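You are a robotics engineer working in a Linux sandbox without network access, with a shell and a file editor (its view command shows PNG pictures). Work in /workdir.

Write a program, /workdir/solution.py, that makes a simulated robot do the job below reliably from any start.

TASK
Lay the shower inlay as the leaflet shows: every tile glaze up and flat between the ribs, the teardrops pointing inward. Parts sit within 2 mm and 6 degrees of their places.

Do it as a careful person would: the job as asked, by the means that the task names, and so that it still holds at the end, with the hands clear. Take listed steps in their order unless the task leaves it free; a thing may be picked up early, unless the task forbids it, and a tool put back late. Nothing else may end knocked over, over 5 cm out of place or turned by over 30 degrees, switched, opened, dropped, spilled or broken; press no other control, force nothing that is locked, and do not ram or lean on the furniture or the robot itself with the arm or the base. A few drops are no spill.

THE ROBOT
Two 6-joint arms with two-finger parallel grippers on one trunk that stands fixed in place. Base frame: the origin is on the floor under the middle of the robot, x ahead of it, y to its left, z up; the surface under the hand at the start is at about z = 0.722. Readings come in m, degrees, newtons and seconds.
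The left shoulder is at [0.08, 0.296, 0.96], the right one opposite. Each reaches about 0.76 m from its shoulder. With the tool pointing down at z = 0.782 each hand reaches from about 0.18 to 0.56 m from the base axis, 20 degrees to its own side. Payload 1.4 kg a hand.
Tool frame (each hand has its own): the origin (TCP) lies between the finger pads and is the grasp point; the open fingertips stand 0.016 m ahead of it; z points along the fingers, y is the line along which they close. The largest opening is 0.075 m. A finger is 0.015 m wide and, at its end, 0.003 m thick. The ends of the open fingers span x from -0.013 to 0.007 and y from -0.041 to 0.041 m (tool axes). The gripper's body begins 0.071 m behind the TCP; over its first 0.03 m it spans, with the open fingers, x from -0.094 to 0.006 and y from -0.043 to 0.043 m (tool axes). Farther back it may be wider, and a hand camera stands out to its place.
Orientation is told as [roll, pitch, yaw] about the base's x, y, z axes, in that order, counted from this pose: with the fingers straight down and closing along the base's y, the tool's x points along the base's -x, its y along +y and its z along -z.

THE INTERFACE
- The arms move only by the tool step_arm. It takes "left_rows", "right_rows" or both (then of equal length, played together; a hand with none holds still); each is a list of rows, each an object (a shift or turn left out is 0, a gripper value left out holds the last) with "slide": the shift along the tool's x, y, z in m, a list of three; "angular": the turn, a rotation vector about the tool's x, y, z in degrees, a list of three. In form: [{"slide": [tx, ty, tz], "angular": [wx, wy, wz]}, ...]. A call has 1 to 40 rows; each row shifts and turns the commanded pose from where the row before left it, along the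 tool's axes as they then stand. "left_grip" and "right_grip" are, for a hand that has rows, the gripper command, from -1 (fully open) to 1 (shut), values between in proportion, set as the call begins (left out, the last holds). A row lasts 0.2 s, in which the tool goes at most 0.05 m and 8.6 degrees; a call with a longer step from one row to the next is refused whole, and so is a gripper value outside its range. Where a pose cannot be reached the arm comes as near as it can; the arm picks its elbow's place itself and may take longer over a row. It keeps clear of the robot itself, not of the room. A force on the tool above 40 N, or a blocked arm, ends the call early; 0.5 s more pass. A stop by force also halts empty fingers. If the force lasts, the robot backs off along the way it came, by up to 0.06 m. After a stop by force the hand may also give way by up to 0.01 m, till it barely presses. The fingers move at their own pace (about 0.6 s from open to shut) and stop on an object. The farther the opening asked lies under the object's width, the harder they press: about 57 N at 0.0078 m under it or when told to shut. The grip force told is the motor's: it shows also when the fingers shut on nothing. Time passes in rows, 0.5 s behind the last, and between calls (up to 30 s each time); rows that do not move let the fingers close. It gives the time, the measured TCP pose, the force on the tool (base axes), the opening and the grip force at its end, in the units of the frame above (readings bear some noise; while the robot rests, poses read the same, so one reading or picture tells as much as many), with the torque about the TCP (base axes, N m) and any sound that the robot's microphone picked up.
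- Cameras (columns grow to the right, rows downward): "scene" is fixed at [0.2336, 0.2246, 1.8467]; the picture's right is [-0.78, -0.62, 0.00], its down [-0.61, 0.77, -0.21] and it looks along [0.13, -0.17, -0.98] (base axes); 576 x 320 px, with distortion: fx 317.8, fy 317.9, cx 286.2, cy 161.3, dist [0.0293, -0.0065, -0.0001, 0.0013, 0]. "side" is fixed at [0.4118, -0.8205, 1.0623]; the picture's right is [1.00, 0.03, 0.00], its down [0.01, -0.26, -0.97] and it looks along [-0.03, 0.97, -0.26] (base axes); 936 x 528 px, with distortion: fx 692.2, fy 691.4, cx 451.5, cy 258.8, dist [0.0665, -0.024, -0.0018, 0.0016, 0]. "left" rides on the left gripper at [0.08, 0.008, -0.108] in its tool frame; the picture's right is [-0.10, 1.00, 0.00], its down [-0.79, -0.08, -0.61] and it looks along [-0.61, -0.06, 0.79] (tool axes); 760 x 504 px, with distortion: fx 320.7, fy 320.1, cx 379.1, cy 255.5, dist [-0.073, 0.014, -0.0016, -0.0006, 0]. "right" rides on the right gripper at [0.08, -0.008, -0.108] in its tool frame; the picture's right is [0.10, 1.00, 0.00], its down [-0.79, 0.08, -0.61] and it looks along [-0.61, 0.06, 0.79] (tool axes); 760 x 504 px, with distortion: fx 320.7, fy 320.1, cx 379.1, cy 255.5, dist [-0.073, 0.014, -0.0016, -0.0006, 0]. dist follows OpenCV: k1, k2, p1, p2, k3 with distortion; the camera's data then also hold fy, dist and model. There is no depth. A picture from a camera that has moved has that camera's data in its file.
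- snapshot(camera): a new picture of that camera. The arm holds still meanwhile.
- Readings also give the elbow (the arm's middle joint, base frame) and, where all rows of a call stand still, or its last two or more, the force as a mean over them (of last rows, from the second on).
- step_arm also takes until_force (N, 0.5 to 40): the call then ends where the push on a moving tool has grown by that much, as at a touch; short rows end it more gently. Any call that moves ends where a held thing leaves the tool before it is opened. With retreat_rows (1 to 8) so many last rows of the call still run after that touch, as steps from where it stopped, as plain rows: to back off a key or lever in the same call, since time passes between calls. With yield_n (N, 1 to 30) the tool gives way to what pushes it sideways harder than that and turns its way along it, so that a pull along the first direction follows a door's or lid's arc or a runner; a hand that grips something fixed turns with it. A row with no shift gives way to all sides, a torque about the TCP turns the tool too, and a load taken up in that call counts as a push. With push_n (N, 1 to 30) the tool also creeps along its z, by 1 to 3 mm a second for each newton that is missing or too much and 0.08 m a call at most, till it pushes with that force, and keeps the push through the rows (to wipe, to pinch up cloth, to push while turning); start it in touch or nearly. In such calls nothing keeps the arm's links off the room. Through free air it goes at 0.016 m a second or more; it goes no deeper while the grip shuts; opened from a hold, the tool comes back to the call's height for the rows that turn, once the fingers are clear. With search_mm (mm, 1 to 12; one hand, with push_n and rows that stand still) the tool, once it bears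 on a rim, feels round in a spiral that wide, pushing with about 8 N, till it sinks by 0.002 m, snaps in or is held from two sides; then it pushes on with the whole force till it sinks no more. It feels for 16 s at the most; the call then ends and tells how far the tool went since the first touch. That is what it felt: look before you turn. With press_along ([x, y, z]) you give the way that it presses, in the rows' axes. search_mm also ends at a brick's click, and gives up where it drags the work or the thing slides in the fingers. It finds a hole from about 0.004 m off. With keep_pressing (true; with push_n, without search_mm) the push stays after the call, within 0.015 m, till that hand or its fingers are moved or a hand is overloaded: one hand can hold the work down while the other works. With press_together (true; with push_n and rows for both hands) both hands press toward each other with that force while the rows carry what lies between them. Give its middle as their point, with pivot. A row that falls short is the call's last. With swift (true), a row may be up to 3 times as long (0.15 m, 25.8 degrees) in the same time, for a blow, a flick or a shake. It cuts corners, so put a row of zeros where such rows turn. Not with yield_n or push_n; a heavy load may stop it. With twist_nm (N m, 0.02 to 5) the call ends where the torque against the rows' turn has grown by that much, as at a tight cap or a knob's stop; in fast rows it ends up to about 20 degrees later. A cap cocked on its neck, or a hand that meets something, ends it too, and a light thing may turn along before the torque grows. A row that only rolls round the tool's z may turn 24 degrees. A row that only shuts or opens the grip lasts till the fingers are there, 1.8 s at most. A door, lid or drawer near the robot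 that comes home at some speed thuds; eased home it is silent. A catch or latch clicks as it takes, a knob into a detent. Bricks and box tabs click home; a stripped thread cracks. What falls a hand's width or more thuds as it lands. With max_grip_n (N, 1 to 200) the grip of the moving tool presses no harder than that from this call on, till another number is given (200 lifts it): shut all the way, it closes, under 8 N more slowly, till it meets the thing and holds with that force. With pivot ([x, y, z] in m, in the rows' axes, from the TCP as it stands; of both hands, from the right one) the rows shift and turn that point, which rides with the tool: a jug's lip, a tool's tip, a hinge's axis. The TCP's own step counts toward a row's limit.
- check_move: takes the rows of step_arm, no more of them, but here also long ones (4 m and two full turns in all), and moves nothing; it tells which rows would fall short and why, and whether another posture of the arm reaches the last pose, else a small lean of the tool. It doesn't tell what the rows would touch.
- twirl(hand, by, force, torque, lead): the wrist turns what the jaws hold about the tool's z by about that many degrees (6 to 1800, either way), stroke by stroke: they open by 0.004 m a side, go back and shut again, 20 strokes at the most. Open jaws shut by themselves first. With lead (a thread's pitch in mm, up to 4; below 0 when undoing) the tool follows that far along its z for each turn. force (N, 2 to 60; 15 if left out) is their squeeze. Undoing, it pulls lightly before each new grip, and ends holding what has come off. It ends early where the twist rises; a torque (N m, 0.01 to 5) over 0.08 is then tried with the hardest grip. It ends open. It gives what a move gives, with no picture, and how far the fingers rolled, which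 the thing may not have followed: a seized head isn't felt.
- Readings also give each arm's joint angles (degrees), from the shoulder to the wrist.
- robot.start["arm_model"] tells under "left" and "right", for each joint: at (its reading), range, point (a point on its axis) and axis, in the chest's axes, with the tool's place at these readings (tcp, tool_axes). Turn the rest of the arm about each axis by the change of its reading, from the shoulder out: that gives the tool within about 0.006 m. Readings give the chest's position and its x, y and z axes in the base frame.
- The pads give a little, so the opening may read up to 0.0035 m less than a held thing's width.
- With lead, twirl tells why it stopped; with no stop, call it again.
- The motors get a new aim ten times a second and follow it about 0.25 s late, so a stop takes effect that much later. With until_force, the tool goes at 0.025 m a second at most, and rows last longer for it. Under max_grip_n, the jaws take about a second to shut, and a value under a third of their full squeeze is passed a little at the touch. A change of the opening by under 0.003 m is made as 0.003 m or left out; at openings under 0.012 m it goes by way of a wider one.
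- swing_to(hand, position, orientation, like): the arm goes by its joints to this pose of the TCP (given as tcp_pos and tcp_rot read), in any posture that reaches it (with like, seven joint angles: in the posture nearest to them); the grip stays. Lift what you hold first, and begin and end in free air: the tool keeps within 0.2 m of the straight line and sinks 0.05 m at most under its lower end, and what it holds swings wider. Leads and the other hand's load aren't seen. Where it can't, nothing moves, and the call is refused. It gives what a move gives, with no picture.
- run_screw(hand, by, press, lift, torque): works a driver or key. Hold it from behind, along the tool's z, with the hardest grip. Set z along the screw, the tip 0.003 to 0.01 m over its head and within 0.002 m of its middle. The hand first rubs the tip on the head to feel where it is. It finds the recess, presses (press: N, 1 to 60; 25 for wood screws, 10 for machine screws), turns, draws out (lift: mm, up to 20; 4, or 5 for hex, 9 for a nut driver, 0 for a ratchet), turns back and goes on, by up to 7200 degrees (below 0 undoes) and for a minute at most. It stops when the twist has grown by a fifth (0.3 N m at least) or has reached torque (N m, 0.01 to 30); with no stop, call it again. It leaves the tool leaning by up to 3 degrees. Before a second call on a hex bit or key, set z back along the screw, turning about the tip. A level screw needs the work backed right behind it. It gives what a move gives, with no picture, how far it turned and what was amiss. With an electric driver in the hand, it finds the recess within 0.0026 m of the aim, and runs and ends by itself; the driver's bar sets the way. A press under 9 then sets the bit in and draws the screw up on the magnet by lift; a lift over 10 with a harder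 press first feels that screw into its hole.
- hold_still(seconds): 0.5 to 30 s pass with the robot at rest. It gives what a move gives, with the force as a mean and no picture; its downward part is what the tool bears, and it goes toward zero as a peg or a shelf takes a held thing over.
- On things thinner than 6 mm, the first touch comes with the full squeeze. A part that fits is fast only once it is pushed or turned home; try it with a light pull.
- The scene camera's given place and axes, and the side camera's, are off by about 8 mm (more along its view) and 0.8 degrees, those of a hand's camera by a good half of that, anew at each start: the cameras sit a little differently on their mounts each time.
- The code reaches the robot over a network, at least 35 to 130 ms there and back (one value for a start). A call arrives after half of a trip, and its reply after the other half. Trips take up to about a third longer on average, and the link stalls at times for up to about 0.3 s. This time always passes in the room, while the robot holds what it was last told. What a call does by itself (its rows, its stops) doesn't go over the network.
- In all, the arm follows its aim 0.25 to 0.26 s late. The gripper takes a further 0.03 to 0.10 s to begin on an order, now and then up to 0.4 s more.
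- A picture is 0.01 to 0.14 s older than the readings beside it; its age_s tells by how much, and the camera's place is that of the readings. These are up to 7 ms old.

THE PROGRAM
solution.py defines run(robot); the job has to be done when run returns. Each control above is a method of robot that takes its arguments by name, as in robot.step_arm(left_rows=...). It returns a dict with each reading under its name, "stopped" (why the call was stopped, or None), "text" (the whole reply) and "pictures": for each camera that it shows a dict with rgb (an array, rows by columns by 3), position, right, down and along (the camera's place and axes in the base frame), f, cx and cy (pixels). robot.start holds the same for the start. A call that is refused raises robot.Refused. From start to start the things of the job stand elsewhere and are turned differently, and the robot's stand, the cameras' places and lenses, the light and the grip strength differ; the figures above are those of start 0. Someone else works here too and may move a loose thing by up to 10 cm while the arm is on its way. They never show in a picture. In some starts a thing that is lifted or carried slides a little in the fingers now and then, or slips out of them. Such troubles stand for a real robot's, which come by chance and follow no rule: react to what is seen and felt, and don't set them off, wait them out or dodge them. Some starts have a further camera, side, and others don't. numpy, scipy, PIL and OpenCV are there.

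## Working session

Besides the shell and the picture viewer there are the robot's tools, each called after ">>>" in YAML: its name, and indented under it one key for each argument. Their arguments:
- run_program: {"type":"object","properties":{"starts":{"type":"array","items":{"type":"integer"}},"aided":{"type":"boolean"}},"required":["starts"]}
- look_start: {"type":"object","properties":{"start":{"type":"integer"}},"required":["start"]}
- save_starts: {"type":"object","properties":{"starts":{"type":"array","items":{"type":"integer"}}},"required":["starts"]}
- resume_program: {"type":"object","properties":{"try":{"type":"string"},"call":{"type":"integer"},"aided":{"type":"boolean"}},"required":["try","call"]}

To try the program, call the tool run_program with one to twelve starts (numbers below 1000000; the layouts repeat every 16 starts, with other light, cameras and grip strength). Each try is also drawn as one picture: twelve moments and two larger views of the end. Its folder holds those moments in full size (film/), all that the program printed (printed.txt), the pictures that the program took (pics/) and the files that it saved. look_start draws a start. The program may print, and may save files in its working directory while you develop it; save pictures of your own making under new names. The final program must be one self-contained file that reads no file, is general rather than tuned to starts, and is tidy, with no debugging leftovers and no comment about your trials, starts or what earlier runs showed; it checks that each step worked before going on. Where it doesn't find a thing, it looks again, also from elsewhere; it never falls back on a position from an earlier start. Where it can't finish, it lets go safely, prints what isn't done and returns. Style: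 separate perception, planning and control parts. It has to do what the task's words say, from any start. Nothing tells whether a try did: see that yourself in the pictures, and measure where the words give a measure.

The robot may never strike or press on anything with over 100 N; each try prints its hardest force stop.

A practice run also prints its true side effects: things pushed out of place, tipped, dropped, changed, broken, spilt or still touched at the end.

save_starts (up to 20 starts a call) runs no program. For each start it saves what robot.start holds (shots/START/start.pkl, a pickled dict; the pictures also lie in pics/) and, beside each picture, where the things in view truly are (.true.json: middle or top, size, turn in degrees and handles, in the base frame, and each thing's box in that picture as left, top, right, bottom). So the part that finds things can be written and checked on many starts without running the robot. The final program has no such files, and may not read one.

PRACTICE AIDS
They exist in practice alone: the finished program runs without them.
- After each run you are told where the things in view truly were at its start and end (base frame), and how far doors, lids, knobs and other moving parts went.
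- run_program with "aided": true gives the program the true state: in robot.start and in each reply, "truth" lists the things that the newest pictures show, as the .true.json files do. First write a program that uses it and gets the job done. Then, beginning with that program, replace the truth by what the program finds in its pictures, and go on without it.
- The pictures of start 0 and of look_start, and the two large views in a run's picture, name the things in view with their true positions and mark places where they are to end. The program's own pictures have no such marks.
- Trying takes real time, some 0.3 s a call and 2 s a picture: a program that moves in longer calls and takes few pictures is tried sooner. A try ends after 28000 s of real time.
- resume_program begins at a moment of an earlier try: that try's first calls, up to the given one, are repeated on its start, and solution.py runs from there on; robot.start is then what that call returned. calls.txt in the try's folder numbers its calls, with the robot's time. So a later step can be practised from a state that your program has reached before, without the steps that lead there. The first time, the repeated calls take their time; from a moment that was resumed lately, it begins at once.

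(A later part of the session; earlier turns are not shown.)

```bash
cd /workdir && cat src/70_hand.py src/80_skills.py src/90_job.py
```

```text
# ======================================================================================
# Control: one hand
# ======================================================================================

class Hand:
    """Moves a hand to true poses, works its fingers and takes its pictures."""

    SHORT = ("out of reach", "would meet")

    def __init__(self, robot, side):
        self.robot, self.side = robot, side
        self.sign = 1 if side == "left" else -1
        self.arm = Arm(robot.start, side)
        self.wait()
        self.aim = self.reading()
        self.calibration = Calibration(self.arm, self.aim)
        self.mount = self.nominal_mount = invert(self.aim) @ camera_pose(self._picture())
        self.load = self.grip = None
        self.parked = self.grip_seen = False
        self.free_lag = 0.0

    def _read(self, name):
        return self.reply[f"{self.side}_{name}"]

    def reading(self):
        turn = Rotation.from_euler("xyz", self._read("tcp_rot"), degrees=True).as_matrix()
        return pose(turn @ HAND_IN_TOOL[:3, :3], self._read("tcp_pos")) @ HAND_IN_TOOL

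    def opening(self):
        return self._read("gripper_width")

    def holds(self, tile):
        return abs(self.opening() - tile.width + MM) < 3.8 * MM

    def where(self):
        return self.calibration.true(self.calibration.reading)

    def lag(self):
        """How far the hand stays above its commanded pose."""
        return self.calibration.reading[2, 3] - self.aim[2, 3]

    def blocked(self):
        return bool(self.reply.get("stopped")) or self.lag() > self.free_lag + 6 * MM

    def margin(self, hands):
        return self.arm.margin(self.calibration.to_read(hands))

    def _play(self, aims, **options):
        """Run the commanded pose through these poses; False if the call ended early."""
        for first in range(0, len(aims), 40):
            chain = np.array([self.aim, *aims[first:first + 40]]) @ invert(HAND_IN_TOOL)
            rows = [{"slide": step[:3, 3].tolist(),
                     "angular": Rotation.from_matrix(step[:3, :3]).as_rotvec(degrees=True).tolist()}
                    for step in invert(chain[:-1]) @ chain[1:]]
            try:
                self.reply = self.robot.step_arm(**{self.side + "_rows": rows}, **options)
            except self.robot.Refused as refusal:
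                raise Trouble(f"a move was refused: {refusal}") from refusal
            self.calibration.moved(self.reading())
            if self.reply["stopped"] or any(words in self.reply["text"] for words in self.SHORT):
                self.aim = self.reading()
                return False
            self.aim = chain[-1] @ HAND_IN_TOOL
        return True

    def move(self, *waypoints, pace=0.035, **options):
        """Go through true poses, at most pace metres a row."""
        legs = zip((self.where(), *waypoints), waypoints)
        path = [aim for leg in legs for aim in route(self, *leg, pace)]
        lag = twist_between(self.calibration.reading, self.aim)
        fade = np.minimum(np.arange(1, len(path) + 1) / 2, 1)
        aims = [displace(aim, lag * (1 - part)) for aim, part in zip(path, fade)]
        stretched = self.arm.joints(aims[-1])[2] < 30 * DEG
        arrived = self._play(aims + aims[-1:] * (6 if stretched else 1), **options)
        self.parked, self.free_lag = False, self.lag()
        return arrived

    def adjust(self, twist, rest=0, **options):
        """Add a small twist to the commanded pose, which keeps what the joints lag behind it."""
        rows = int(max(norm(twist[3:]) / (4 * MM), norm(twist[:3]) / (2 * DEG))) + 1
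        aims = [self.arm.nearest(displace(self.aim, twist * (k + 1) / rows)) for k in range(rows)]
        return self._play(aims + aims[-1:] * rest, **options)

    def glide(self, way):
        """Shift the hand slowly, keeping whatever it presses with."""
        start, end = self.calibration.to_read(np.array([self.where(), shift(*way) @ self.where()]))
        return self.adjust(twist_between(start, end), rest=2)

    def set_opening(self, opening, **options):
        grip = float(np.clip(1 - 2 * opening / WIDEST, -1, 1))
        return self._play([self.aim], **{self.side + "_grip": grip}, **options)

    def wait(self):
        self.reply = self.robot.hold_still(seconds=1.5)

    def clock(self):
        return self.reply["t"]

    def _picture(self):
        return self.robot.snapshot(camera=self.side)["pictures"][self.side]

    def view(self):
        picture = self._picture()
        self.calibration.moved(camera_pose(picture) @ invert(self.nominal_mount))
        return View(picture, self.where(), self.calibration.uncertainty(), self.mount, self.opening())


# ======================================================================================
# Control: taking, setting down and dragging tiles
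# ======================================================================================

class Worker:
    """The skills of the two hands, each steered by its camera."""

    SQUEEZE = {"octagon": 25, "dot": 20, "strip": 45}
    CRUISE = TABLE + 50 * MM

    def __init__(self, world, hands):
        self.world, self.hands = world, hands

    def active(self):
        return min(self.hands, key=lambda hand: hand.parked)

    def park(self, hand):
        if not hand.parked:
            self.cross(hand, flat(0.33, hand.sign * 0.44, 0.90, hand.sign * 0.3))
            hand.parked = True

    def travel(self, hand, *stops, pace=0.035):
        for other in self.hands:
            if other is not hand:
                self.park(other)
        self.cross(hand, *stops, pace=pace)

    def cross(self, hand, *stops, pace=0.035):
        """Rise clear of the tiles, cross over and come down."""
        level = self.CRUISE + 0.015 * bool(hand.load and hand.load.shape == "strip")
        way = [hand.where(), *stops]
        way = [raised(where, max(level - where[2, 3], 0)) for where in way] + [stops[-1]]
        way = [end for start, end in zip([hand.where()] + way, way) if norm(twist_between(start, end)) > 2 * MM]
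        if way and not hand.move(*way, pace=pace):
            raise Trouble(f"the {hand.side} hand did not get there")

    def approach(self, hand, tile, where):
        """Come above a pose given in the tile's frame, and find the tile there anew."""
        self.travel(hand, raised(tile.pose @ where, 45 * MM))
        self.world.look(hand, search=True)
        if tile in self.world.laid():
            return tile
        found = self.world.nearest(tile, 12 * MM)
        if found is None or found.score < 0.55:
            self.world.lose(found or tile)
            raise Trouble("the tile is not where it was")
        turn = angles_of(invert(found.pose) @ tile.pose)[0]
        drift = wrap(turn, 2 * np.pi / SYMMETRY[tile.shape])
        if abs(turn if tile.kind == "blue" else drift) > 10 * DEG:
            raise Trouble("the tile has turned")
        found.pose = found.pose @ flat(0, 0, 0, turn - drift)
        return found

    def close_in(self, hand, tile, where, tolerance):
        """Bring the hand to a pose given in the tile's frame, picture by picture."""
        for attempt in range(6):
            view = self.world.look(hand)
            if tile in self.world.loose and tile.score < 0.45:
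                raise Trouble("the tile is not where it was")
            error = twist_between(view.hand, tile.pose @ where)
            slack = 1 + 0.15 * attempt
            if (norm(error[3:5]) < tolerance * slack and abs(error[5]) < 1.0 * MM * slack
                    and norm(error[:3]) < 1.8 * DEG * slack or attempt == 5 or hand.blocked()):
                break
            hand.adjust(error * (1 if norm(error[3:]) > 3 * MM else 0.7), rest=1)
        if norm(error[3:5]) > 6 * MM or abs(error[5]) > 4.5 * MM:
            raise Trouble("the fingers did not come to the tile")

    def take(self, plan):
        hand = plan.hand
        hand.set_opening(plan.opening)
        tile = self.approach(hand, plan.tile, plan.grasp)
        grasp = tile.pose @ plan.grasp
        hand.move(raised(grasp, tile.top() - grasp[2, 3] + 6 * MM), pace=0.02)
        self.close_in(hand, tile, plan.grasp, 1.8 * MM)
        hand.set_opening(0, max_grip_n=self.SQUEEZE[tile.shape])
        self.world.handled.add(tile.kind)
        if not hand.holds(tile):
            if hand.opening() < 3 * MM and tile.shape == "dot" and tile.on_table():
                self.world.mirages.append(tile.middle())
            hand.set_opening(plan.opening)
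            self.world.lose(tile)
            raise Trouble("the fingers missed the tile")
        self.world.loose.remove(tile)
        hand.load, hand.grip = tile, settled_grip(hand.where(), tile, plan.grasp)
        tile.in_hand, tile.spread, hand.grip_seen = True, None, False

    def watch_load(self, hand):
        """Look at the tile in the fingers; True if the hand's pose is known from the picture."""
        view = self.world.look(hand)
        if not hand.holds(hand.load):
            raise Trouble("the tile has left the fingers")
        return view.sure

    def steer(self, hand, stage, by_sight):
        """Bring the held tile to a stage of its way down, picture by picture."""
        if stage.push is not None and stage.push.any():
            hand.glide(stage.push)
            self.watch_load(hand)
        for attempt in range(11):
            change = stage.correction(hand.load.pose, 1 + 0.06 * attempt)
            if change is None or attempt == 10 or hand.blocked():
                return change is None or not by_sight
            where = hand.load.pose @ invert(hand.grip)
            hand.adjust(twist_between(where, change @ where), rest=1)
            if not self.watch_load(hand) and by_sight:
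                return False

    def set_down(self, plan):
        hand, tile, by_sight = plan.hand, plan.hand.load, plan.slot is not None
        stages = descent(hand, plan, self.world)
        inward = (self.world.tray.pose - hand.where())[:2, 3]
        detour = [shift(*0.7 * inward) @ hand.where()] * int(tile.shape == "strip" and inward[0] < -0.12)
        self.travel(hand, *detour, raised(stages[0].pose, 10 * MM) @ invert(hand.grip), pace=0.025)
        if not ((self.watch_load(hand) or not by_sight)
                and all(self.steer(hand, stage, by_sight) for stage in stages)):
            hand.move(raised(hand.where(), 14 * MM), pace=0.01)
            raise Trouble("the tile did not come to its place")
        self.open_and_rise(hand)

    def open_and_rise(self, hand):
        """Let go, and draw the fingers back, upward and along their pads."""
        hand.set_opening(hand.load.width + RELEASE)
        hand.load, where = None, hand.where()
        back = unit(np.array([0, 0, 1]) - where[2, 1] * where[:3, 1])
        hand.move(shift(*35 * MM * back) @ where, pace=0.015)

    def let_go(self, hand):
        """After a mishap: lower whatever is still held till it touches, and come clear."""
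        if hand.load:
            if hand.opening() > 5 * MM:
                hand.adjust(np.r_[0, 0, 0, 0, 0, TABLE - hand.where()[2, 3]], until_force=8)
            self.world.suspect(apply(hand.where(), hand.grip[:3, 3]), 0.05, 5)
            self.open_and_rise(hand)

    def drag(self, plan):
        hand = plan.hand
        hand.set_opening(0, max_grip_n=10)
        where = invert(plan.tile.pose) @ plan.contact
        tile = self.approach(hand, plan.tile, where)
        hover = invert(tile.pose) @ raised(tile.pose @ where, 4 * MM)
        hand.move(raised(tile.pose @ hover, 4 * MM), pace=0.02)
        self.close_in(hand, tile, hover, 1.2 * MM)
        self.world.handled.add(tile.kind)
        gap = (hand.where() - tile.pose @ where)[2, 3]
        hand.glide([0, 0, -gap - plan.press])
        hand.glide([*(plan.way + 8 * MM * unit(plan.way)), 0])
        hand.glide([*-6 * MM * unit(plan.way) * (tile.shape == "strip"), plan.press + 8 * MM])
        hand.move(raised(hand.where(), 30 * MM), pace=0.015)
        return tile


# ======================================================================================
# The job
# ======================================================================================

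class Job:
    """Works through the leaflet, one checked action at a time."""

    SECONDS = 5000

    def __init__(self, robot):
        self.hands = [Hand(robot, side) for side in ("left", "right")]
        self.world = World()
        self.planner = Planner(self.world, self.hands)
        self.worker = Worker(self.world, self.hands)

    def go_to_see(self, hand, point, distance, yaw, lean=0):
        self.worker.travel(hand, self.planner.viewpoint(hand, point, distance, yaw * DEG, lean * DEG))

    def measure_mount(self, hand):
        """Find the camera's seat on its hand from the fingers, against other backgrounds if need be."""
        self.worker.park(hand)
        results = []
        while len(results) < 3 and all(score < 0.6 for _, score in results):
            if results:
                hand.move(shift(0.04, -hand.sign * 0.06, -0.02) @ hand.where())
            views = []
            for opening in (WIDEST, 28 * MM):
                hand.set_opening(opening)
                views.append(hand.view())
            results.append(find_mount(views))
        hand.mount, _ = max(results, key=lambda result: result[1])
        hand.set_opening(0, max_grip_n=10)

    def find_tray(self, hand):
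        known = [] if self.world.tray is None else [self.world.tray.pose[:2, 3]] * 2
        points = known + [(0.44, 0.05), (0.44, 0.2), (0.44, -0.12), (0.55, 0.05), (0.33, 0.05)] * 2
        for point, yaw in zip(points, itertools.cycle((-60, -20, -85))):
            with suppress(Trouble):
                self.go_to_see(hand, np.r_[point, FLOOR], 0.3, hand.sign * yaw)
                if self.world.find_tray(hand):
                    return
        raise Trouble("the tray was not found")

    def prepare(self):
        """Measure each camera's seat, and each arm's errors against the tray; then find the tiles."""
        for hand in self.hands:
            self.measure_mount(hand)
        for hand in self.hands:
            self.find_tray(hand)
            for yaw, lean in ((-100, 0), (0, 15)):
                with suppress(Trouble):
                    self.go_to_see(hand, self.world.tray.pose[:3, 3], 0.2, hand.sign * yaw, lean)
                    self.world.look(hand, search=True)
        self.search(24)

    def search(self, looks):
        """Look round, each time from elsewhere, till every tile is accounted for."""
        for _ in range(looks):
            if self.world.missing():
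                with suppress(Trouble):
                    hand, where = self.planner.lookout()
                    self.worker.travel(hand, where)
                    self.world.look(hand, search=True)

    def carry(self, plan):
        """Take a tile and set it down; if it will not go where it should, put it aside."""
        hand = plan.hand
        self.worker.take(plan)
        for attempt in range(5):
            try:
                self.worker.set_down(plan)
                return plan
            except Trouble:
                hand.wait()
                if attempt == 4 or not hand.load or not hand.holds(hand.load):
                    raise
            if attempt >= 2:
                if plan.slot:
                    plan.slot.failures += 1
                plan = min((self.planner.aside(hand), plan), key=lambda plan: not np.isfinite(plan.cost))

    def act(self, plan):
        if isinstance(plan, Transfer):
            plan = self.carry(plan)
        elif plan.slot:
            plan.slot.nudges += 1
            plan.slot.state = "unsure"
            self.worker.drag(plan)
        else:
            self.world.lose(self.worker.drag(plan))
        if plan.slot:
            plan.slot.nudges *= isinstance(plan, Drag)
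            self.check(plan.hand, plan.slot, (0, 100, -100))
        else:
            self.world.suspect(plan.end.middle(), 0.05, 3)
            self.world.look(plan.hand, search=True)

    def check(self, hand, slot, turns):
        """See whether a tile sits in its slot; unless that is plain, turn the hand and look again."""
        self.world.expect(slot)
        seating = Seating(slot.kind, slot.tile.pose, self.world.bodies())
        for turn in turns:
            if turn:
                self.go_to_see(hand, slot.tile.middle(), 0.19, angles_of(hand.where())[0] / DEG + turn)
            seating.weigh(self.world.look(hand))
            if seating.is_plain():
                break
        self.world.judge(slot, seating)

    def advance(self, step):
        for slot in self.world.having("unsure"):
            self.check(self.worker.active(), slot, (30, 100, -100))
        self.search(6)
        if not all(slot.state == "seated" for slot in step):
            plan = self.planner.choose(step)
            if not np.isfinite(plan.cost):
                raise Trouble("no tile can be had")
            self.act(plan)

    def complete(self, step):
        failures = 0
        while failures < 10 and self.has_time() and not all(slot.state == "seated" for slot in step):
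            self.planner.whim = 0.7 * failures
            try:
                self.advance(step)
                failures = 0
            except Trouble:
                failures += 1
                self.let_go()

    def inspect(self):
        """Look over the whole inlay from two sides, and mark the tiles that need a closer look."""
        hand, slots = self.worker.active(), self.world.having("seated")
        seatings = [Seating(slot.kind, slot.tile.pose, self.world.bodies()) for slot in slots]
        for yaw in (-90, 0):
            self.go_to_see(hand, self.world.tray.pose[:3, 3], 0.21, hand.sign * yaw)
            view = self.world.look(hand)
            for seating in seatings:
                seating.weigh(view)
        for slot, seating in zip(slots, seatings):
            if not seating.is_there() or seating.perched(-0.05):
                slot.state = "unsure"

    def has_time(self):
        return max(hand.clock() for hand in self.hands) < self.SECONDS

    def let_go(self):
        for hand in self.hands:
            with suppress(Trouble):
                self.worker.let_go(hand)

    def work(self):
        self.prepare()
        for step in self.world.steps:
            self.complete(step)
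        with suppress(Trouble):
            self.inspect()
        for step in self.world.steps:
            self.complete(step)

    def finish(self):
        """Leave the hands empty and clear, and tell what is not done."""
        self.let_go()
        for hand in self.hands:
            with suppress(Trouble):
                self.worker.park(hand)
        undone = [slot for slot in self.world.slots if slot.state != "seated"]
        for slot in undone:
            print(f"Not done: {slot} ({slot.state}).")
        if not undone:
            print("The inlay is laid.")


def run(robot):
    job = Job(robot)
    try:
        job.work()
    except Trouble as trouble:
        print(f"Stopped: {trouble}.")
    finally:
        job.finish()
```

```bash
cd /workdir && cat src/50_kinematics.py src/60_paths.py; cat dev_common.py; cat ev.py; cat show.py
```

```text
# ======================================================================================
# Planning: the arm's kinematics and its errors
# ======================================================================================

HAND_IN_TOOL = pose(np.diag([-1.0, 1, -1]), (5 * MM, 0, 15.9 * MM))
BEAM = np.array([0.16, 0.428, 0.855])


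class Arm:
    """Closed-form kinematics of one arm, for the hand's poses as the robot reads them."""

    LOW = np.array([-140, -80, 12, -86, -80, -116]) * DEG
    HIGH = np.array([140, 112, 157, 86, 80, 116]) * DEG
    BEND = 13.76 * DEG

    def __init__(self, start, side):
        model = start["arm_model"][side]
        points, axes = np.array(model["point"]), np.array(model["tool_axes"])
        self.base = points[0] * [1, 1, 0] + start["chest position"]
        self.offset = norm((points[1] - points[0])[:2])
        wrist = points[6] + axes[2] * ((points[5] - points[6]) @ axes[2])
        self.links = norm(np.diff([points[1], points[3], points[4], wrist], axis=0))
        self.wrist = apply(invert(HAND_IN_TOOL), axes @ (wrist - model["tcp"]))

    def _plane(self, hands):
        """The arm's heading, and in its plane the hand's turn, its pitch and the forearm's end."""
        turn, last = hands[..., :3, :3], self.links[2]
        wrist = hands[..., :3, 3] + turn @ self.wrist - self.base
        heading = np.arctan2(wrist[..., 1], wrist[..., 0])
        turn = attitude(-heading) @ turn
        pitch = np.arctan2(-turn[..., 0, 2], -turn[..., 2, 2]) % (2 * np.pi)
        out = norm(wrist[..., :2]) - self.offset - last * np.sin(pitch)
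        return heading, turn, pitch, out, wrist[..., 2] - last * np.cos(pitch)

    def stretch(self, hands):
        """By how far a pose lies beyond the straight arm."""
        return np.hypot(*self._plane(hands)[3:]) - self.links[:2].sum()

    def joints(self, hands):
        """Heading, shoulder, elbow, and the wrist's pitch, sway and roll."""
        upper, fore, _ = self.links
        heading, turn, pitch, out, up = self._plane(hands)
        cosine = (out ** 2 + up ** 2 - upper ** 2 - fore ** 2) / (2 * upper * fore)
        elbow = np.arccos(np.clip(cosine, -1, 1))
        shoulder = np.arctan2(out, up) - np.arctan2(fore * np.sin(elbow), upper + fore * np.cos(elbow))
        level = np.cos(pitch)[..., None] * turn[..., 0, :] - np.sin(pitch)[..., None] * turn[..., 2, :]
        return np.stack([heading, shoulder, elbow, pitch - shoulder - elbow - self.BEND,
                         np.arcsin(np.clip(-turn[..., 1, 2], -1, 1)),
                         np.arctan2(level[..., 1], -level[..., 0])], -1)

    def hands(self, joints):
        heading, shoulder, elbow, pitch, sway, roll = np.moveaxis(joints, -1, 0)
        angles = np.stack([shoulder, shoulder + elbow, shoulder + elbow + pitch + self.BEND], -1)
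        out, up = self.offset + np.sin(angles) @ self.links, np.cos(angles) @ self.links
        wrist = self.base + np.stack([out * np.cos(heading), out * np.sin(heading), up], -1)
        turn = attitude(heading, np.pi - angles[..., 2]) @ attitude(0.0, 0.0, sway) @ attitude(roll)
        return pose(turn, wrist - turn @ self.wrist)

    def nearest(self, hands, margin=0.0, bend=0.0):
        """The poses that come of keeping every joint this far from its limits, and the elbow bent."""
        joints = self.joints(hands)
        low, high = self.LOW + margin, self.HIGH - margin
        low = np.where(np.arange(6) == 2, np.maximum(low, bend), low)
        joints += (np.clip(joints, low, high) - joints)[..., 2:3] * [0, -0.5, 1, -0.5, 0, 0]
        return self.hands(np.clip(joints, low, high))

    def margin(self, hands):
        """How far the tightest joint is from its limit; below zero the pose is out of reach."""
        joints = self.joints(hands)
        return np.minimum(joints - self.LOW, self.HIGH - joints).min(-1)

    def error_basis(self, hands):
        """How each error of the arm twists the hand, and each error's usual size.

        The errors are the base's and the hand's misplacement and, for each joint, an offset,
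        a sag under gravity, a wave over its turn and its play. The last twelve are short-lived.
        """
        joints = self.joints(hands)
        heading, shoulder, elbow, pitch = np.moveaxis(joints[..., :4], -1, 0)
        tip, turn = hands[..., :3, 3], hands[..., :3, :3]
        facing = attitude(heading)
        out, side, up = np.moveaxis(facing, -1, 0)

        def along(angle):
            return out * np.sin(angle)[..., None] + up * np.cos(angle)[..., None]

        def hinge(axis, point):
            return np.concatenate([axis, np.cross(axis, tip - point)], -1)

        def slide(axis):
            return np.concatenate([0 * axis, axis], -1)

        last = shoulder + elbow + pitch + self.BEND
        points = [self.base + 0 * tip, self.base + self.offset * out]
        for length, angle in zip(self.links, (shoulder, shoulder + elbow, last)):
            points.append(points[-1] + length * along(angle))
        points.append(points[-1])
        axes = [up, side, side, side, along(last + np.pi / 2), turn[..., 2]]
        hinges = [hinge(axis, point) for axis, point in zip(axes, points)]
        masses = [(1.3, (points[1] + points[2]) / 2), (1.0, (points[2] + points[3]) / 2),
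                  (0.85, (points[3] + points[4]) / 2), (0.7, tip + turn @ [0.035, 0, 0.105])]
        world = [axis + 0 * tip for axis in np.eye(3)]
        columns = [(hinge(axis, self.base), size) for axis, size in zip(world, (0.008, 0.008, 0.03))]
        columns += [(slide(axis), size) for axis, size in zip(world, (0.02, 0.02, 0.004))]
        for axis in np.moveaxis(turn, -1, 0):
            columns += [(hinge(axis, tip), 0.006), (slide(axis), 0.0015)]
        for k, (twist, size) in enumerate(zip(hinges, (0.02, 0.02, 0.02, 0.045, 0.035, 0.035))):
            columns += [(twist, size)] + [(twist * wave(joints[..., k, None]), 0.008)
                                          for wave in (np.sin, np.cos)]
            if 0 < k < 5:
                load = sum(9.8 * mass * np.cross(centre - points[k], axes[k])[..., 2]
                           for mass, centre in masses[k - 1:])
                columns.append((twist * load[..., None], 0.003 if k < 3 else 0.01))
        columns += zip(hinges, np.array([0.1, 0.04, 0.05, 0.08, 0.08, 0.12]) * DEG)
        columns += [(hinge(axis, tip), 0.1 * DEG) for axis in world]
        columns += [(slide(axis), 0.45 * MM) for axis in world]
        return np.stack([twist for twist, _ in columns], -1), np.array([size for _, size in columns])


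class Calibration:
    """A Kalman filter that learns where the hand truly is for a pose that the robot reads."""

    def __init__(self, arm, reading):
        self.arm, self.reading = arm, reading
        self.sizes = arm.error_basis(reading)[1]
        self.errors = np.zeros(len(self.sizes))
        self.covariance = np.diag(self.sizes ** 2)

    def moved(self, reading):
        travel = np.abs(self.arm.joints(reading) - self.arm.joints(self.reading))
        distance = norm(twist_between(self.reading, reading) * [0.15, 0.15, 0.15, 1, 1, 1])
        kept = np.ones(len(self.errors))
        kept[-12:-6] = np.exp(-travel / (0.6 * DEG) - distance / 0.05)
        kept[-6:] = 0.97 * np.exp(-distance / 0.08)
        self.errors *= kept
        self.covariance = self.covariance * np.outer(kept, kept) + np.diag((1 - kept ** 2) * self.sizes ** 2)
        self.reading = reading

    def _twists(self, readings):
        return self.arm.error_basis(readings)[0] @ self.errors

    def true(self, reading):
        return displace(reading, self._twists(reading))

    def uncertainty(self):
        basis = self.arm.error_basis(self.reading)[0]
        return basis @ self.covariance @ basis.T

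    def to_read(self, hands):
        """The poses to ask for so that the hand truly comes to these."""
        readings = hands
        for _ in range(2):
            twists = self._twists(readings)
            back = Rotation.from_rotvec(-twists[..., :3].reshape(-1, 3)).as_matrix()
            readings = pose(back.reshape(hands.shape[:-2] + (3, 3)) @ hands[..., :3, :3],
                            hands[..., :3, 3] - twists[..., 3:])
        return readings

    def learn(self, view):
        """Take in a view's fitted pose, whose fit began from this filter's forecast."""
        basis = self.arm.error_basis(self.reading)[0]
        forecast = basis @ self.covariance @ basis.T
        gain = self.covariance @ basis.T @ np.linalg.inv(forecast)
        self.errors += gain @ (twist_between(self.reading, view.hand) - basis @ self.errors)
        self.covariance -= gain @ (forecast - view.covariance) @ gain.T
        self.covariance = (self.covariance + self.covariance.T) / 2


# ======================================================================================
# Planning: ways and viewpoints
# ======================================================================================

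def polar(hand, where):
    """A pose as heading, distance and height of the fingertips, and yaw, lean and roll."""
    out = where[:2, 3] - hand.arm.base[:2]
    heading = np.arctan2(out[1], out[0])
    yaw, lean, roll = angles_of(where)
    return np.array([heading, norm(out), where[2, 3], wrap(yaw - heading), lean, roll])


def from_polar(hand, values):
    heading, distance, height, yaw, lean, roll = np.moveaxis(np.asarray(values), -1, 0)
    x, y = hand.arm.base[:2]
    position = np.stack([x + distance * np.cos(heading), y + distance * np.sin(heading), height], -1)
    return pose(attitude(heading + yaw, lean, roll), position)


def route(hand, start, end, pace):
    """Poses to ask for on a way round the shoulder, drawn in where the arm would not reach."""
    first, last = polar(hand, start), polar(hand, end)
    part = np.linspace(0, 1, 41)[:, None]
    path = hand.calibration.to_read(from_polar(hand, first + part * (last - first)))
    room = trunk_clearance(path)
    path[:, 0, 3] += np.maximum(np.minimum(np.interp(part[:, 0], (0, 1), room[[0, -1]]), 0.02) - room, 0)
    margins = np.clip(hand.arm.margin(path[[0, -1]]), 0, 6 * DEG)
    bulge = 25 * DEG * np.sin(np.pi * part) * min(norm((end - start)[:2, 3]) / 0.2, 1)
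    bend = np.minimum(np.interp(part, (0, 1), hand.arm.joints(path[[0, -1]])[:, 2]) + bulge, 45 * DEG)
    path = hand.arm.nearest(path, np.interp(part, (0, 1), margins), bend)
    steps = np.array([twist_between(*pair) for pair in zip(path, path[1:])])
    swing = np.abs(np.diff(hand.arm.joints(path)[:, :4], axis=0)).max(1)
    rows = np.max([norm(steps[:, 3:]) / pace, norm(steps[:, :3]) / (7.5 * DEG), swing / (5 * DEG)], axis=0)
    length = np.r_[0, np.cumsum(rows)]
    count = int(1.5 * length[-1]) + 2
    time = np.arange(1, count + 1) / count
    index = np.interp(time * time * (3 - 2 * time) * length[-1], length, np.arange(41))
    whole = np.minimum(index.astype(int), 39)
    return [displace(path[k], steps[k] * (i - k)) for i, k in zip(index, whole)]


def viewpoint(hand, point, distance, yaw, lean, farthest):
    """A pose within reach, near this yaw and lean, that shows the point clear of the fingers."""
    options = np.array(list(itertools.product(
        np.arange(-180, 180, 15), np.arange(-20, 51, 10), np.arange(-30, 31, 10)))) * DEG
    turns = attitude(yaw + options[:, 0], *options[:, 1:].T)
    gaze = np.array([np.sin(15 * DEG), 0, -np.cos(15 * DEG)])
    hands = pose(turns, point - turns @ (hand.mount[:3, 3] + distance * gaze))
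    hands[:, 0, 3] -= np.maximum(jut(hands) - farthest, 0)
    sights = point - (hands @ hand.mount)[:, :3, 3]
    slant, astray = (np.arccos(np.minimum((unit(sights) * way).sum(1), 1)) for way in ((0, 0, -1), turns @ gaze))
    readings = hand.calibration.to_read(hands)
    cost = slant + astray + 0.25 * np.abs(options[:, 0]) + 0.8 * np.abs(options[:, 1] - lean)
    cost += 30 * np.maximum(8 * DEG - hand.arm.margin(readings), 0)
    cost += 100 * np.maximum(TABLE + 0.05 - hands[:, 2, 3], 0)
    cost += 100 * np.maximum(0.015 - trunk_clearance(readings), 0)
    return hands[cost.argmin()]


def trunk_clearance(readings):
    """How far the balls round the gripper and its camera stay from the beam that bears the arms."""
    balls = np.array([[-79, 0, 137, 26], [28, 0, 78, 70], [83, 34, 77, 34], [83, -34, 77, 34]]) * MM
    centres = balls[:, :3] @ readings[..., :3, :3].swapaxes(-1, -2) + readings[..., None, :3, 3]
    beyond = np.abs(centres) - BEAM
    return (norm(np.maximum(beyond, 0)) + np.minimum(beyond.max(-1), 0) - balls[:, 3]).min(-1)


def hand_points(opening):
    """Points on the outside of the fingers, and on the lower corners of the body and camera."""
    finger = np.array([[-1.3, 2.7, 0], [0, 0, 0], [6.5, 3, 2.5], [13, 0, 5], [13, 3.5, 5],
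                       [-1.3, 4.4, 10], [8, 4.4, 10], [17.5, 4.4, 10], [17.5, 0, 10],
                       [-1.3, 6, 20], [12, 6, 20], [26.5, 6, 20], [-1.3, 7.6, 29],
                       [34.5, 7.6, 29], [49.5, 14, 46], [-1.5, 23, 66]]) * MM + [0, opening / 2, 0]
    body = np.array([[-1, 43, 85], [50, 43, 85], [99, 43, 85], [99, 0, 85],
                     [-92, 25, 108], [-92, 0, 108]]) * MM
    half = np.r_[finger, body]
    return np.r_[half, half * [1, -1, 1]]


def clearance(hands, points, obstacles):
    """The least distance, roughly, from these points of each hand to the table or an obstacle."""
    points = points @ hands[..., :3, :3].swapaxes(-1, -2) + hands[..., None, :3, 3]
    least = points[..., 2] - TABLE + MM
    low = least < 0.06
    near, gaps = points[low], least[low]
    first, last = near[:, :2].min(0, initial=9) - 0.01, near[:, :2].max(0, initial=-9) + 0.01
    for outline, top in obstacles:
        if (outline.max(0) > first).all() and (outline.min(0) < last).all():
            gaps = np.minimum(gaps, np.maximum(-depth_inside(outline, near[:, :2]), near[:, 2] - top))
    least[low] = gaps
    return least.min(-1)


def jut(hands):
    """How far ahead the gripper comes, measured along the slope of the leaflet behind the tiles."""
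    parts = np.array([[0, 0, 0], [99, 43, 85], [99, -43, 85], [0, 43, 85], [0, -43, 85], [-92, 0, 108]]) * MM
    points = parts @ hands[..., :3, :3].swapaxes(-1, -2) + hands[..., None, :3, 3]
    return (points[..., 0] - 0.55 * (points[..., 2] - TABLE)).max(-1)


import pickle,time,traceback
LOG=[]
np.set_printoptions(suppress=True,linewidth=200,precision=2)
U=np.r_[[57.3]*3,[1e3]*3]
OUT=[]
def P(*a):
    if not OUT: OUT.append(open('log.txt','w'))
    print(*a,file=OUT[0],flush=True)
def ang(T): return angles_of(T)/DEG
def rec(t): return (t.kind,t.pose,t.score,t.fallen)
_look=World.look
def look(self,hand,search=False):
    w0=hand.where();loose0=[rec(t) for t in self.loose];g0=hand.grip;t0=hand.reply['t'];dropped=set(self.handled)
    v=_look(self,hand,search)
    n=len(LOG)
    LOG.append(dict(side=hand.side,rgb=cv2.imencode('.jpg',v.rgb,[cv2.IMWRITE_JPEG_QUALITY,97,cv2.IMWRITE_JPEG_SAMPLING_FACTOR,cv2.IMWRITE_JPEG_SAMPLING_FACTOR_444])[1],hand=v.hand,start=w0,cov=v.covariance,mount=v.mount,opening=v.opening,tray=self.tray.pose,f=v.focal[0],fy=v.focal[1],cx=v.centre[0],cy=v.centre[1],dist=v.distortion,
       loose=[rec(t) for t in self.loose],loose0=loose0,filled=[s.state=='seated' for s in self.slots],perched=[(i,s.tile.pose) for i,s in enumerate(self.slots) if s.state=='perched'],grip0=g0,load=hand.load and rec(hand.load),extra=[],dropped=dropped,reading=hand.calibration.reading))
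    s=f'  #{n} {hand.side[0]} sure{int(v.sure)}{int(v.on_tray)} s{v.surprise:.0f}{" WAITED" if hand.reply["t"]!=t0 else ""} d{twist_between(w0,v.hand)*U} z{(v.hand[2,3]-TABLE)/MM:.1f} e{hand.arm.joints(hand.calibration.reading)[2]/DEG:.0f}'
    if hand.load:
        g=invert(v.hand)@hand.load.pose;s+=f' load {hand.load.score:.2f}/{hand.load.seen} g{g[:3,3]/MM}{ang(g)} w{hand.opening()/MM:.1f}'
    if search: s+=f' loose {len(self.loose)} missing {self.missing() or ""}'
    P(s);return v
World.look=look
_play=Hand._play
def play(self,aims,**o):
    ok=_play(self,aims,**o)
    if not ok: P('  !! play',self.side,self.reply['stopped'],[l[:200] for l in self.reply['text'].split('\n') if 'row' in l and not l.startswith('stopped')][:1],self.reading()[:3,3]/MM,np.array(self._read('force')))
    return ok
Hand._play=play
_adj=Hand.adjust
def adj(self,tw,*a,**k):
    ok=_adj(self,tw,*a,**k);P('    adjust',tw*U,'lag',twist_between(self.aim,self.reading())[3:]/MM,'F',np.array(self._read('force')));return ok
Hand.adjust=adj
def save(robot): pickle.dump(dict(log=LOG,truth=robot.start.get('truth')),open('log.pkl','wb'))
_choose=Planner.choose
def choose(self,slots):
    t0=time.process_time();p=_choose(self,slots);dt=time.process_time()-t0
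    if not np.isfinite(p.cost): P('NO PLAN',[str(s) for s in slots],[(t.kind,t.pose[:2,3]) for t in self.world.loose if t.kind in [s.kind for s in slots]],f'{dt:.1f}s')
    elif isinstance(p,Drag): P('PLAN drag',p.tile.kind+'!'*p.tile.fallen,p.hand.side,f'{p.cost:.2f}',p.tile.pose[:3,3]/MM,ang(p.tile.pose),'spot',apply(invert(p.tile.pose),p.contact[:3,3])/MM,'att',ang(p.contact),'way',p.way/MM,p.slot,f'{dt:.1f}s t',p.hand.reply['t'])
    else: P('PLAN take',p.tile.kind+'!'*p.tile.fallen,p.hand.side,f'{p.cost:.2f}',p.tile.pose[:3,3]/MM,ang(p.tile.pose),'grasp',ang(p.grasp),(p.grasp[:3,3]/MM).round(1),round(p.opening/MM,1),p.slot or p.goal[:2,3]/MM,f'{dt:.1f}s t',p.hand.reply['t'])
    return p
Planner.choose=choose
def _init(self,*a):
    Exception.__init__(self,*a);P('TROUBLE',*a)
Trouble.__init__=_init
_steer=Worker.steer
def steer(self,hand,stage,*a):
    ok=_steer(self,hand,stage,*a);e=invert(stage.pose@stage.point)@hand.load.pose@stage.point
    P('  steer',ok,'z',round(((stage.pose@stage.point)[2,3]-FLOOR)/MM,1),'err',e[:3,3]/MM,ang(e));return ok
Worker.steer=steer
_take=Worker.take
def take(self,plan):
    _take(self,plan);h=plan.hand;P('  took',round(h.opening()/MM,1),h._read('finger_force'),'grip',h.grip[:3,3]/MM,ang(h.grip))
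Worker.take=take
_weigh=Seating.weigh
def weigh(self,view):
    _weigh(self,view);self.txt=getattr(self,'txt','')+f' {self.lead():+.2f}/{self.misfits[-1]-self.misfits[:-1].min():.2f}'
Seating.weigh=weigh
_judge=World.judge
def judge(self,slot,S):
    _judge(self,slot,S);k=S.txt.count('/');r=invert(S.place)@(S.perched(99)).pose
    P('CHECK',slot,self.slots.index(slot),'filled' if slot.state=='seated' else 'NOT FILLED',len(LOG)-k,k,slot.state,S.txt,np.array(S.scores),np.array(S.turns)/DEG,*([] if slot.state=='seated' else [r[:3,3]/MM,ang(r)]))
World.judge=judge
_as=World._add_stray
def add_stray(self,t):
    _as(self,t);r=invert(self.tray.pose)@t.pose;P('STRAY',t.kind+'!'*t.fallen,r[:3,3]/MM,ang(r),f'{t.score:.2f}','loose' if t in self.loose else 'perched',len(LOG))
World._add_stray=add_stray
_insp=Job.inspect
def inspect(self):
    _insp(self);P('INSPECT',[self.world.slots.index(s) for s in self.world.having('unsure')])
Job.inspect=inspect
_fm=find_mount
def find_mount(v):
    r=_fm(v);P('MOUNT',round(r[1],2));return r
_search=Job.search
def search(self,looks):
    _search(self,looks)
    if looks>20: report(self.world)
Job.search=search
def report(W):
    for t in W.loose: P('LOOSE',t.kind,*(t.pose[:2,3]).round(4),round(ang(t.pose)[0],1),round(t.range,2))
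    P('TRAY',*W.tray.pose[:2,3].round(4),round(ang(W.tray.pose)[0],2),'missing',W.missing(),'looks',len(LOG))
_run=run
_finish=Job.finish
def finish(self):
    _finish(self);P('EMPTY',[str(s)+s.state for s in self.world.slots if s.state!='seated'],'t',max(h.clock() for h in self.hands))
Job.finish=finish
Job.SECONDS=2600
def run(robot):
    try: _run(robot)
    except Exception: P(traceback.format_exc())
    P('END cpu',round(time.process_time()),'looks',len(LOG))
    save(robot)
import sys,re
run=sys.argv[1];lo,hi=(int(sys.argv[2]),int(sys.argv[3])) if len(sys.argv)>3 else (0,9999)
n=0;last=None;rep=0;out=[]
for l in open(f'runs/{run}/log.txt'):
    m=re.match(r'  #(\d+)',l)
    if m: n=int(m[1]);continue
    if not lo<=n<=hi or l.startswith(('    adj','  steer True','  took','LOOSE','MOUNT','EMPTY')): continue
    l=re.sub(r'\s+',' ',l.strip());l=re.sub(r'(\d+\.\d)\d+',r'\1',l) if not l.startswith('CHECK') else l
    l=l.replace(' mm in the tray','').replace(' tile at','').replace('[ ','[').replace('TROUBLE','!').replace('PLAN ','')
    l=re.sub(r' [\d.]+s t (\d+)\.\d',r' t\1',l)
    key=l[:22]
    if key==last and not l.startswith(('take','drag','CHECK')): rep+=1;continue
    if rep: out[-1]+=f' x{rep+1}'
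    last,rep=key,0;out.append(f'{n} {l[:150]}')
print('\n'.join(out))
from core import *
import pickle,sys
np.set_printoptions(suppress=True,linewidth=200,precision=2)
U=np.r_[[57.3]*3,[1e3]*3]
def load(run):
    D=pickle.load(open(f'runs/{run}/log.pkl','rb'));return D['log']
def mkview(e):
    e=dict(e);e['rgb']=cv2.imdecode(e['rgb'],1);return View(e,e['hand'],e['cov'],e['mount'],e['opening'])
def outline(im,v,kind,T,col,k=1,o0=(0,0)):
    t=Tile(kind,T);o=tile_outline(t.shape);n=20
    o=np.concatenate([np.linspace(a,b,n) for a,b in zip(o,np.roll(o,-1,0))])
    p=v.pixels_of(apply(T,np.c_[o,np.full(len(o),t.height)]))
    cv2.polylines(im,[np.round(((p-o0+.5)*k-.5)*16).astype(np.int32)],True,col,1,cv2.LINE_AA,4)
def panel(e,n,crop=None,k=1,draw=True):
    v=mkview(e);x0,y0,w,h=crop or (0,0,760,504)
    im=cv2.resize(v.rgb[y0:y0+h,x0:x0+w],None,fx=k,fy=k,interpolation=cv2.INTER_CUBIC if k>1 else cv2.INTER_AREA)
    if draw:
        for kind,T,sc,*_ in e['loose']:
            if share_in_view(v,Tile(kind,T))>.1: outline(im,v,kind,T,(255,0,255) if sc>.6 else (0,255,255),k,(x0,y0))
        for kind,T,sc,*_ in e['extra']+([e['load']] if e['load'] else []): outline(im,v,kind,T,(255,0,0),k,(x0,y0))
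    cv2.putText(im,str(n),(4,18),0,.6,(255,255,0),2);return im
if __name__=='__main__':
    L=load(sys.argv[1]);ns=[int(x) for x in sys.argv[2].split(',')];mode=sys.argv[3] if len(sys.argv)>3 else 'f'
    crop,k,c={'f':(None,.66,3),'c':((230,0,300,340),1.25,4),'z':((280,130,200,200),2,4),'F':(None,1,2)}[mode[0]]
    ims=[panel(L[n],n,crop,k,'n' not in mode) for n in ns];c=min(c,len(ims))
    while len(ims)%c: ims.append(ims[0]*0)
    cv2.imwrite('tmp/v.png',np.vstack([np.hstack(ims[i:i+c]) for i in range(0,len(ims),c)])[...,::-1])
```

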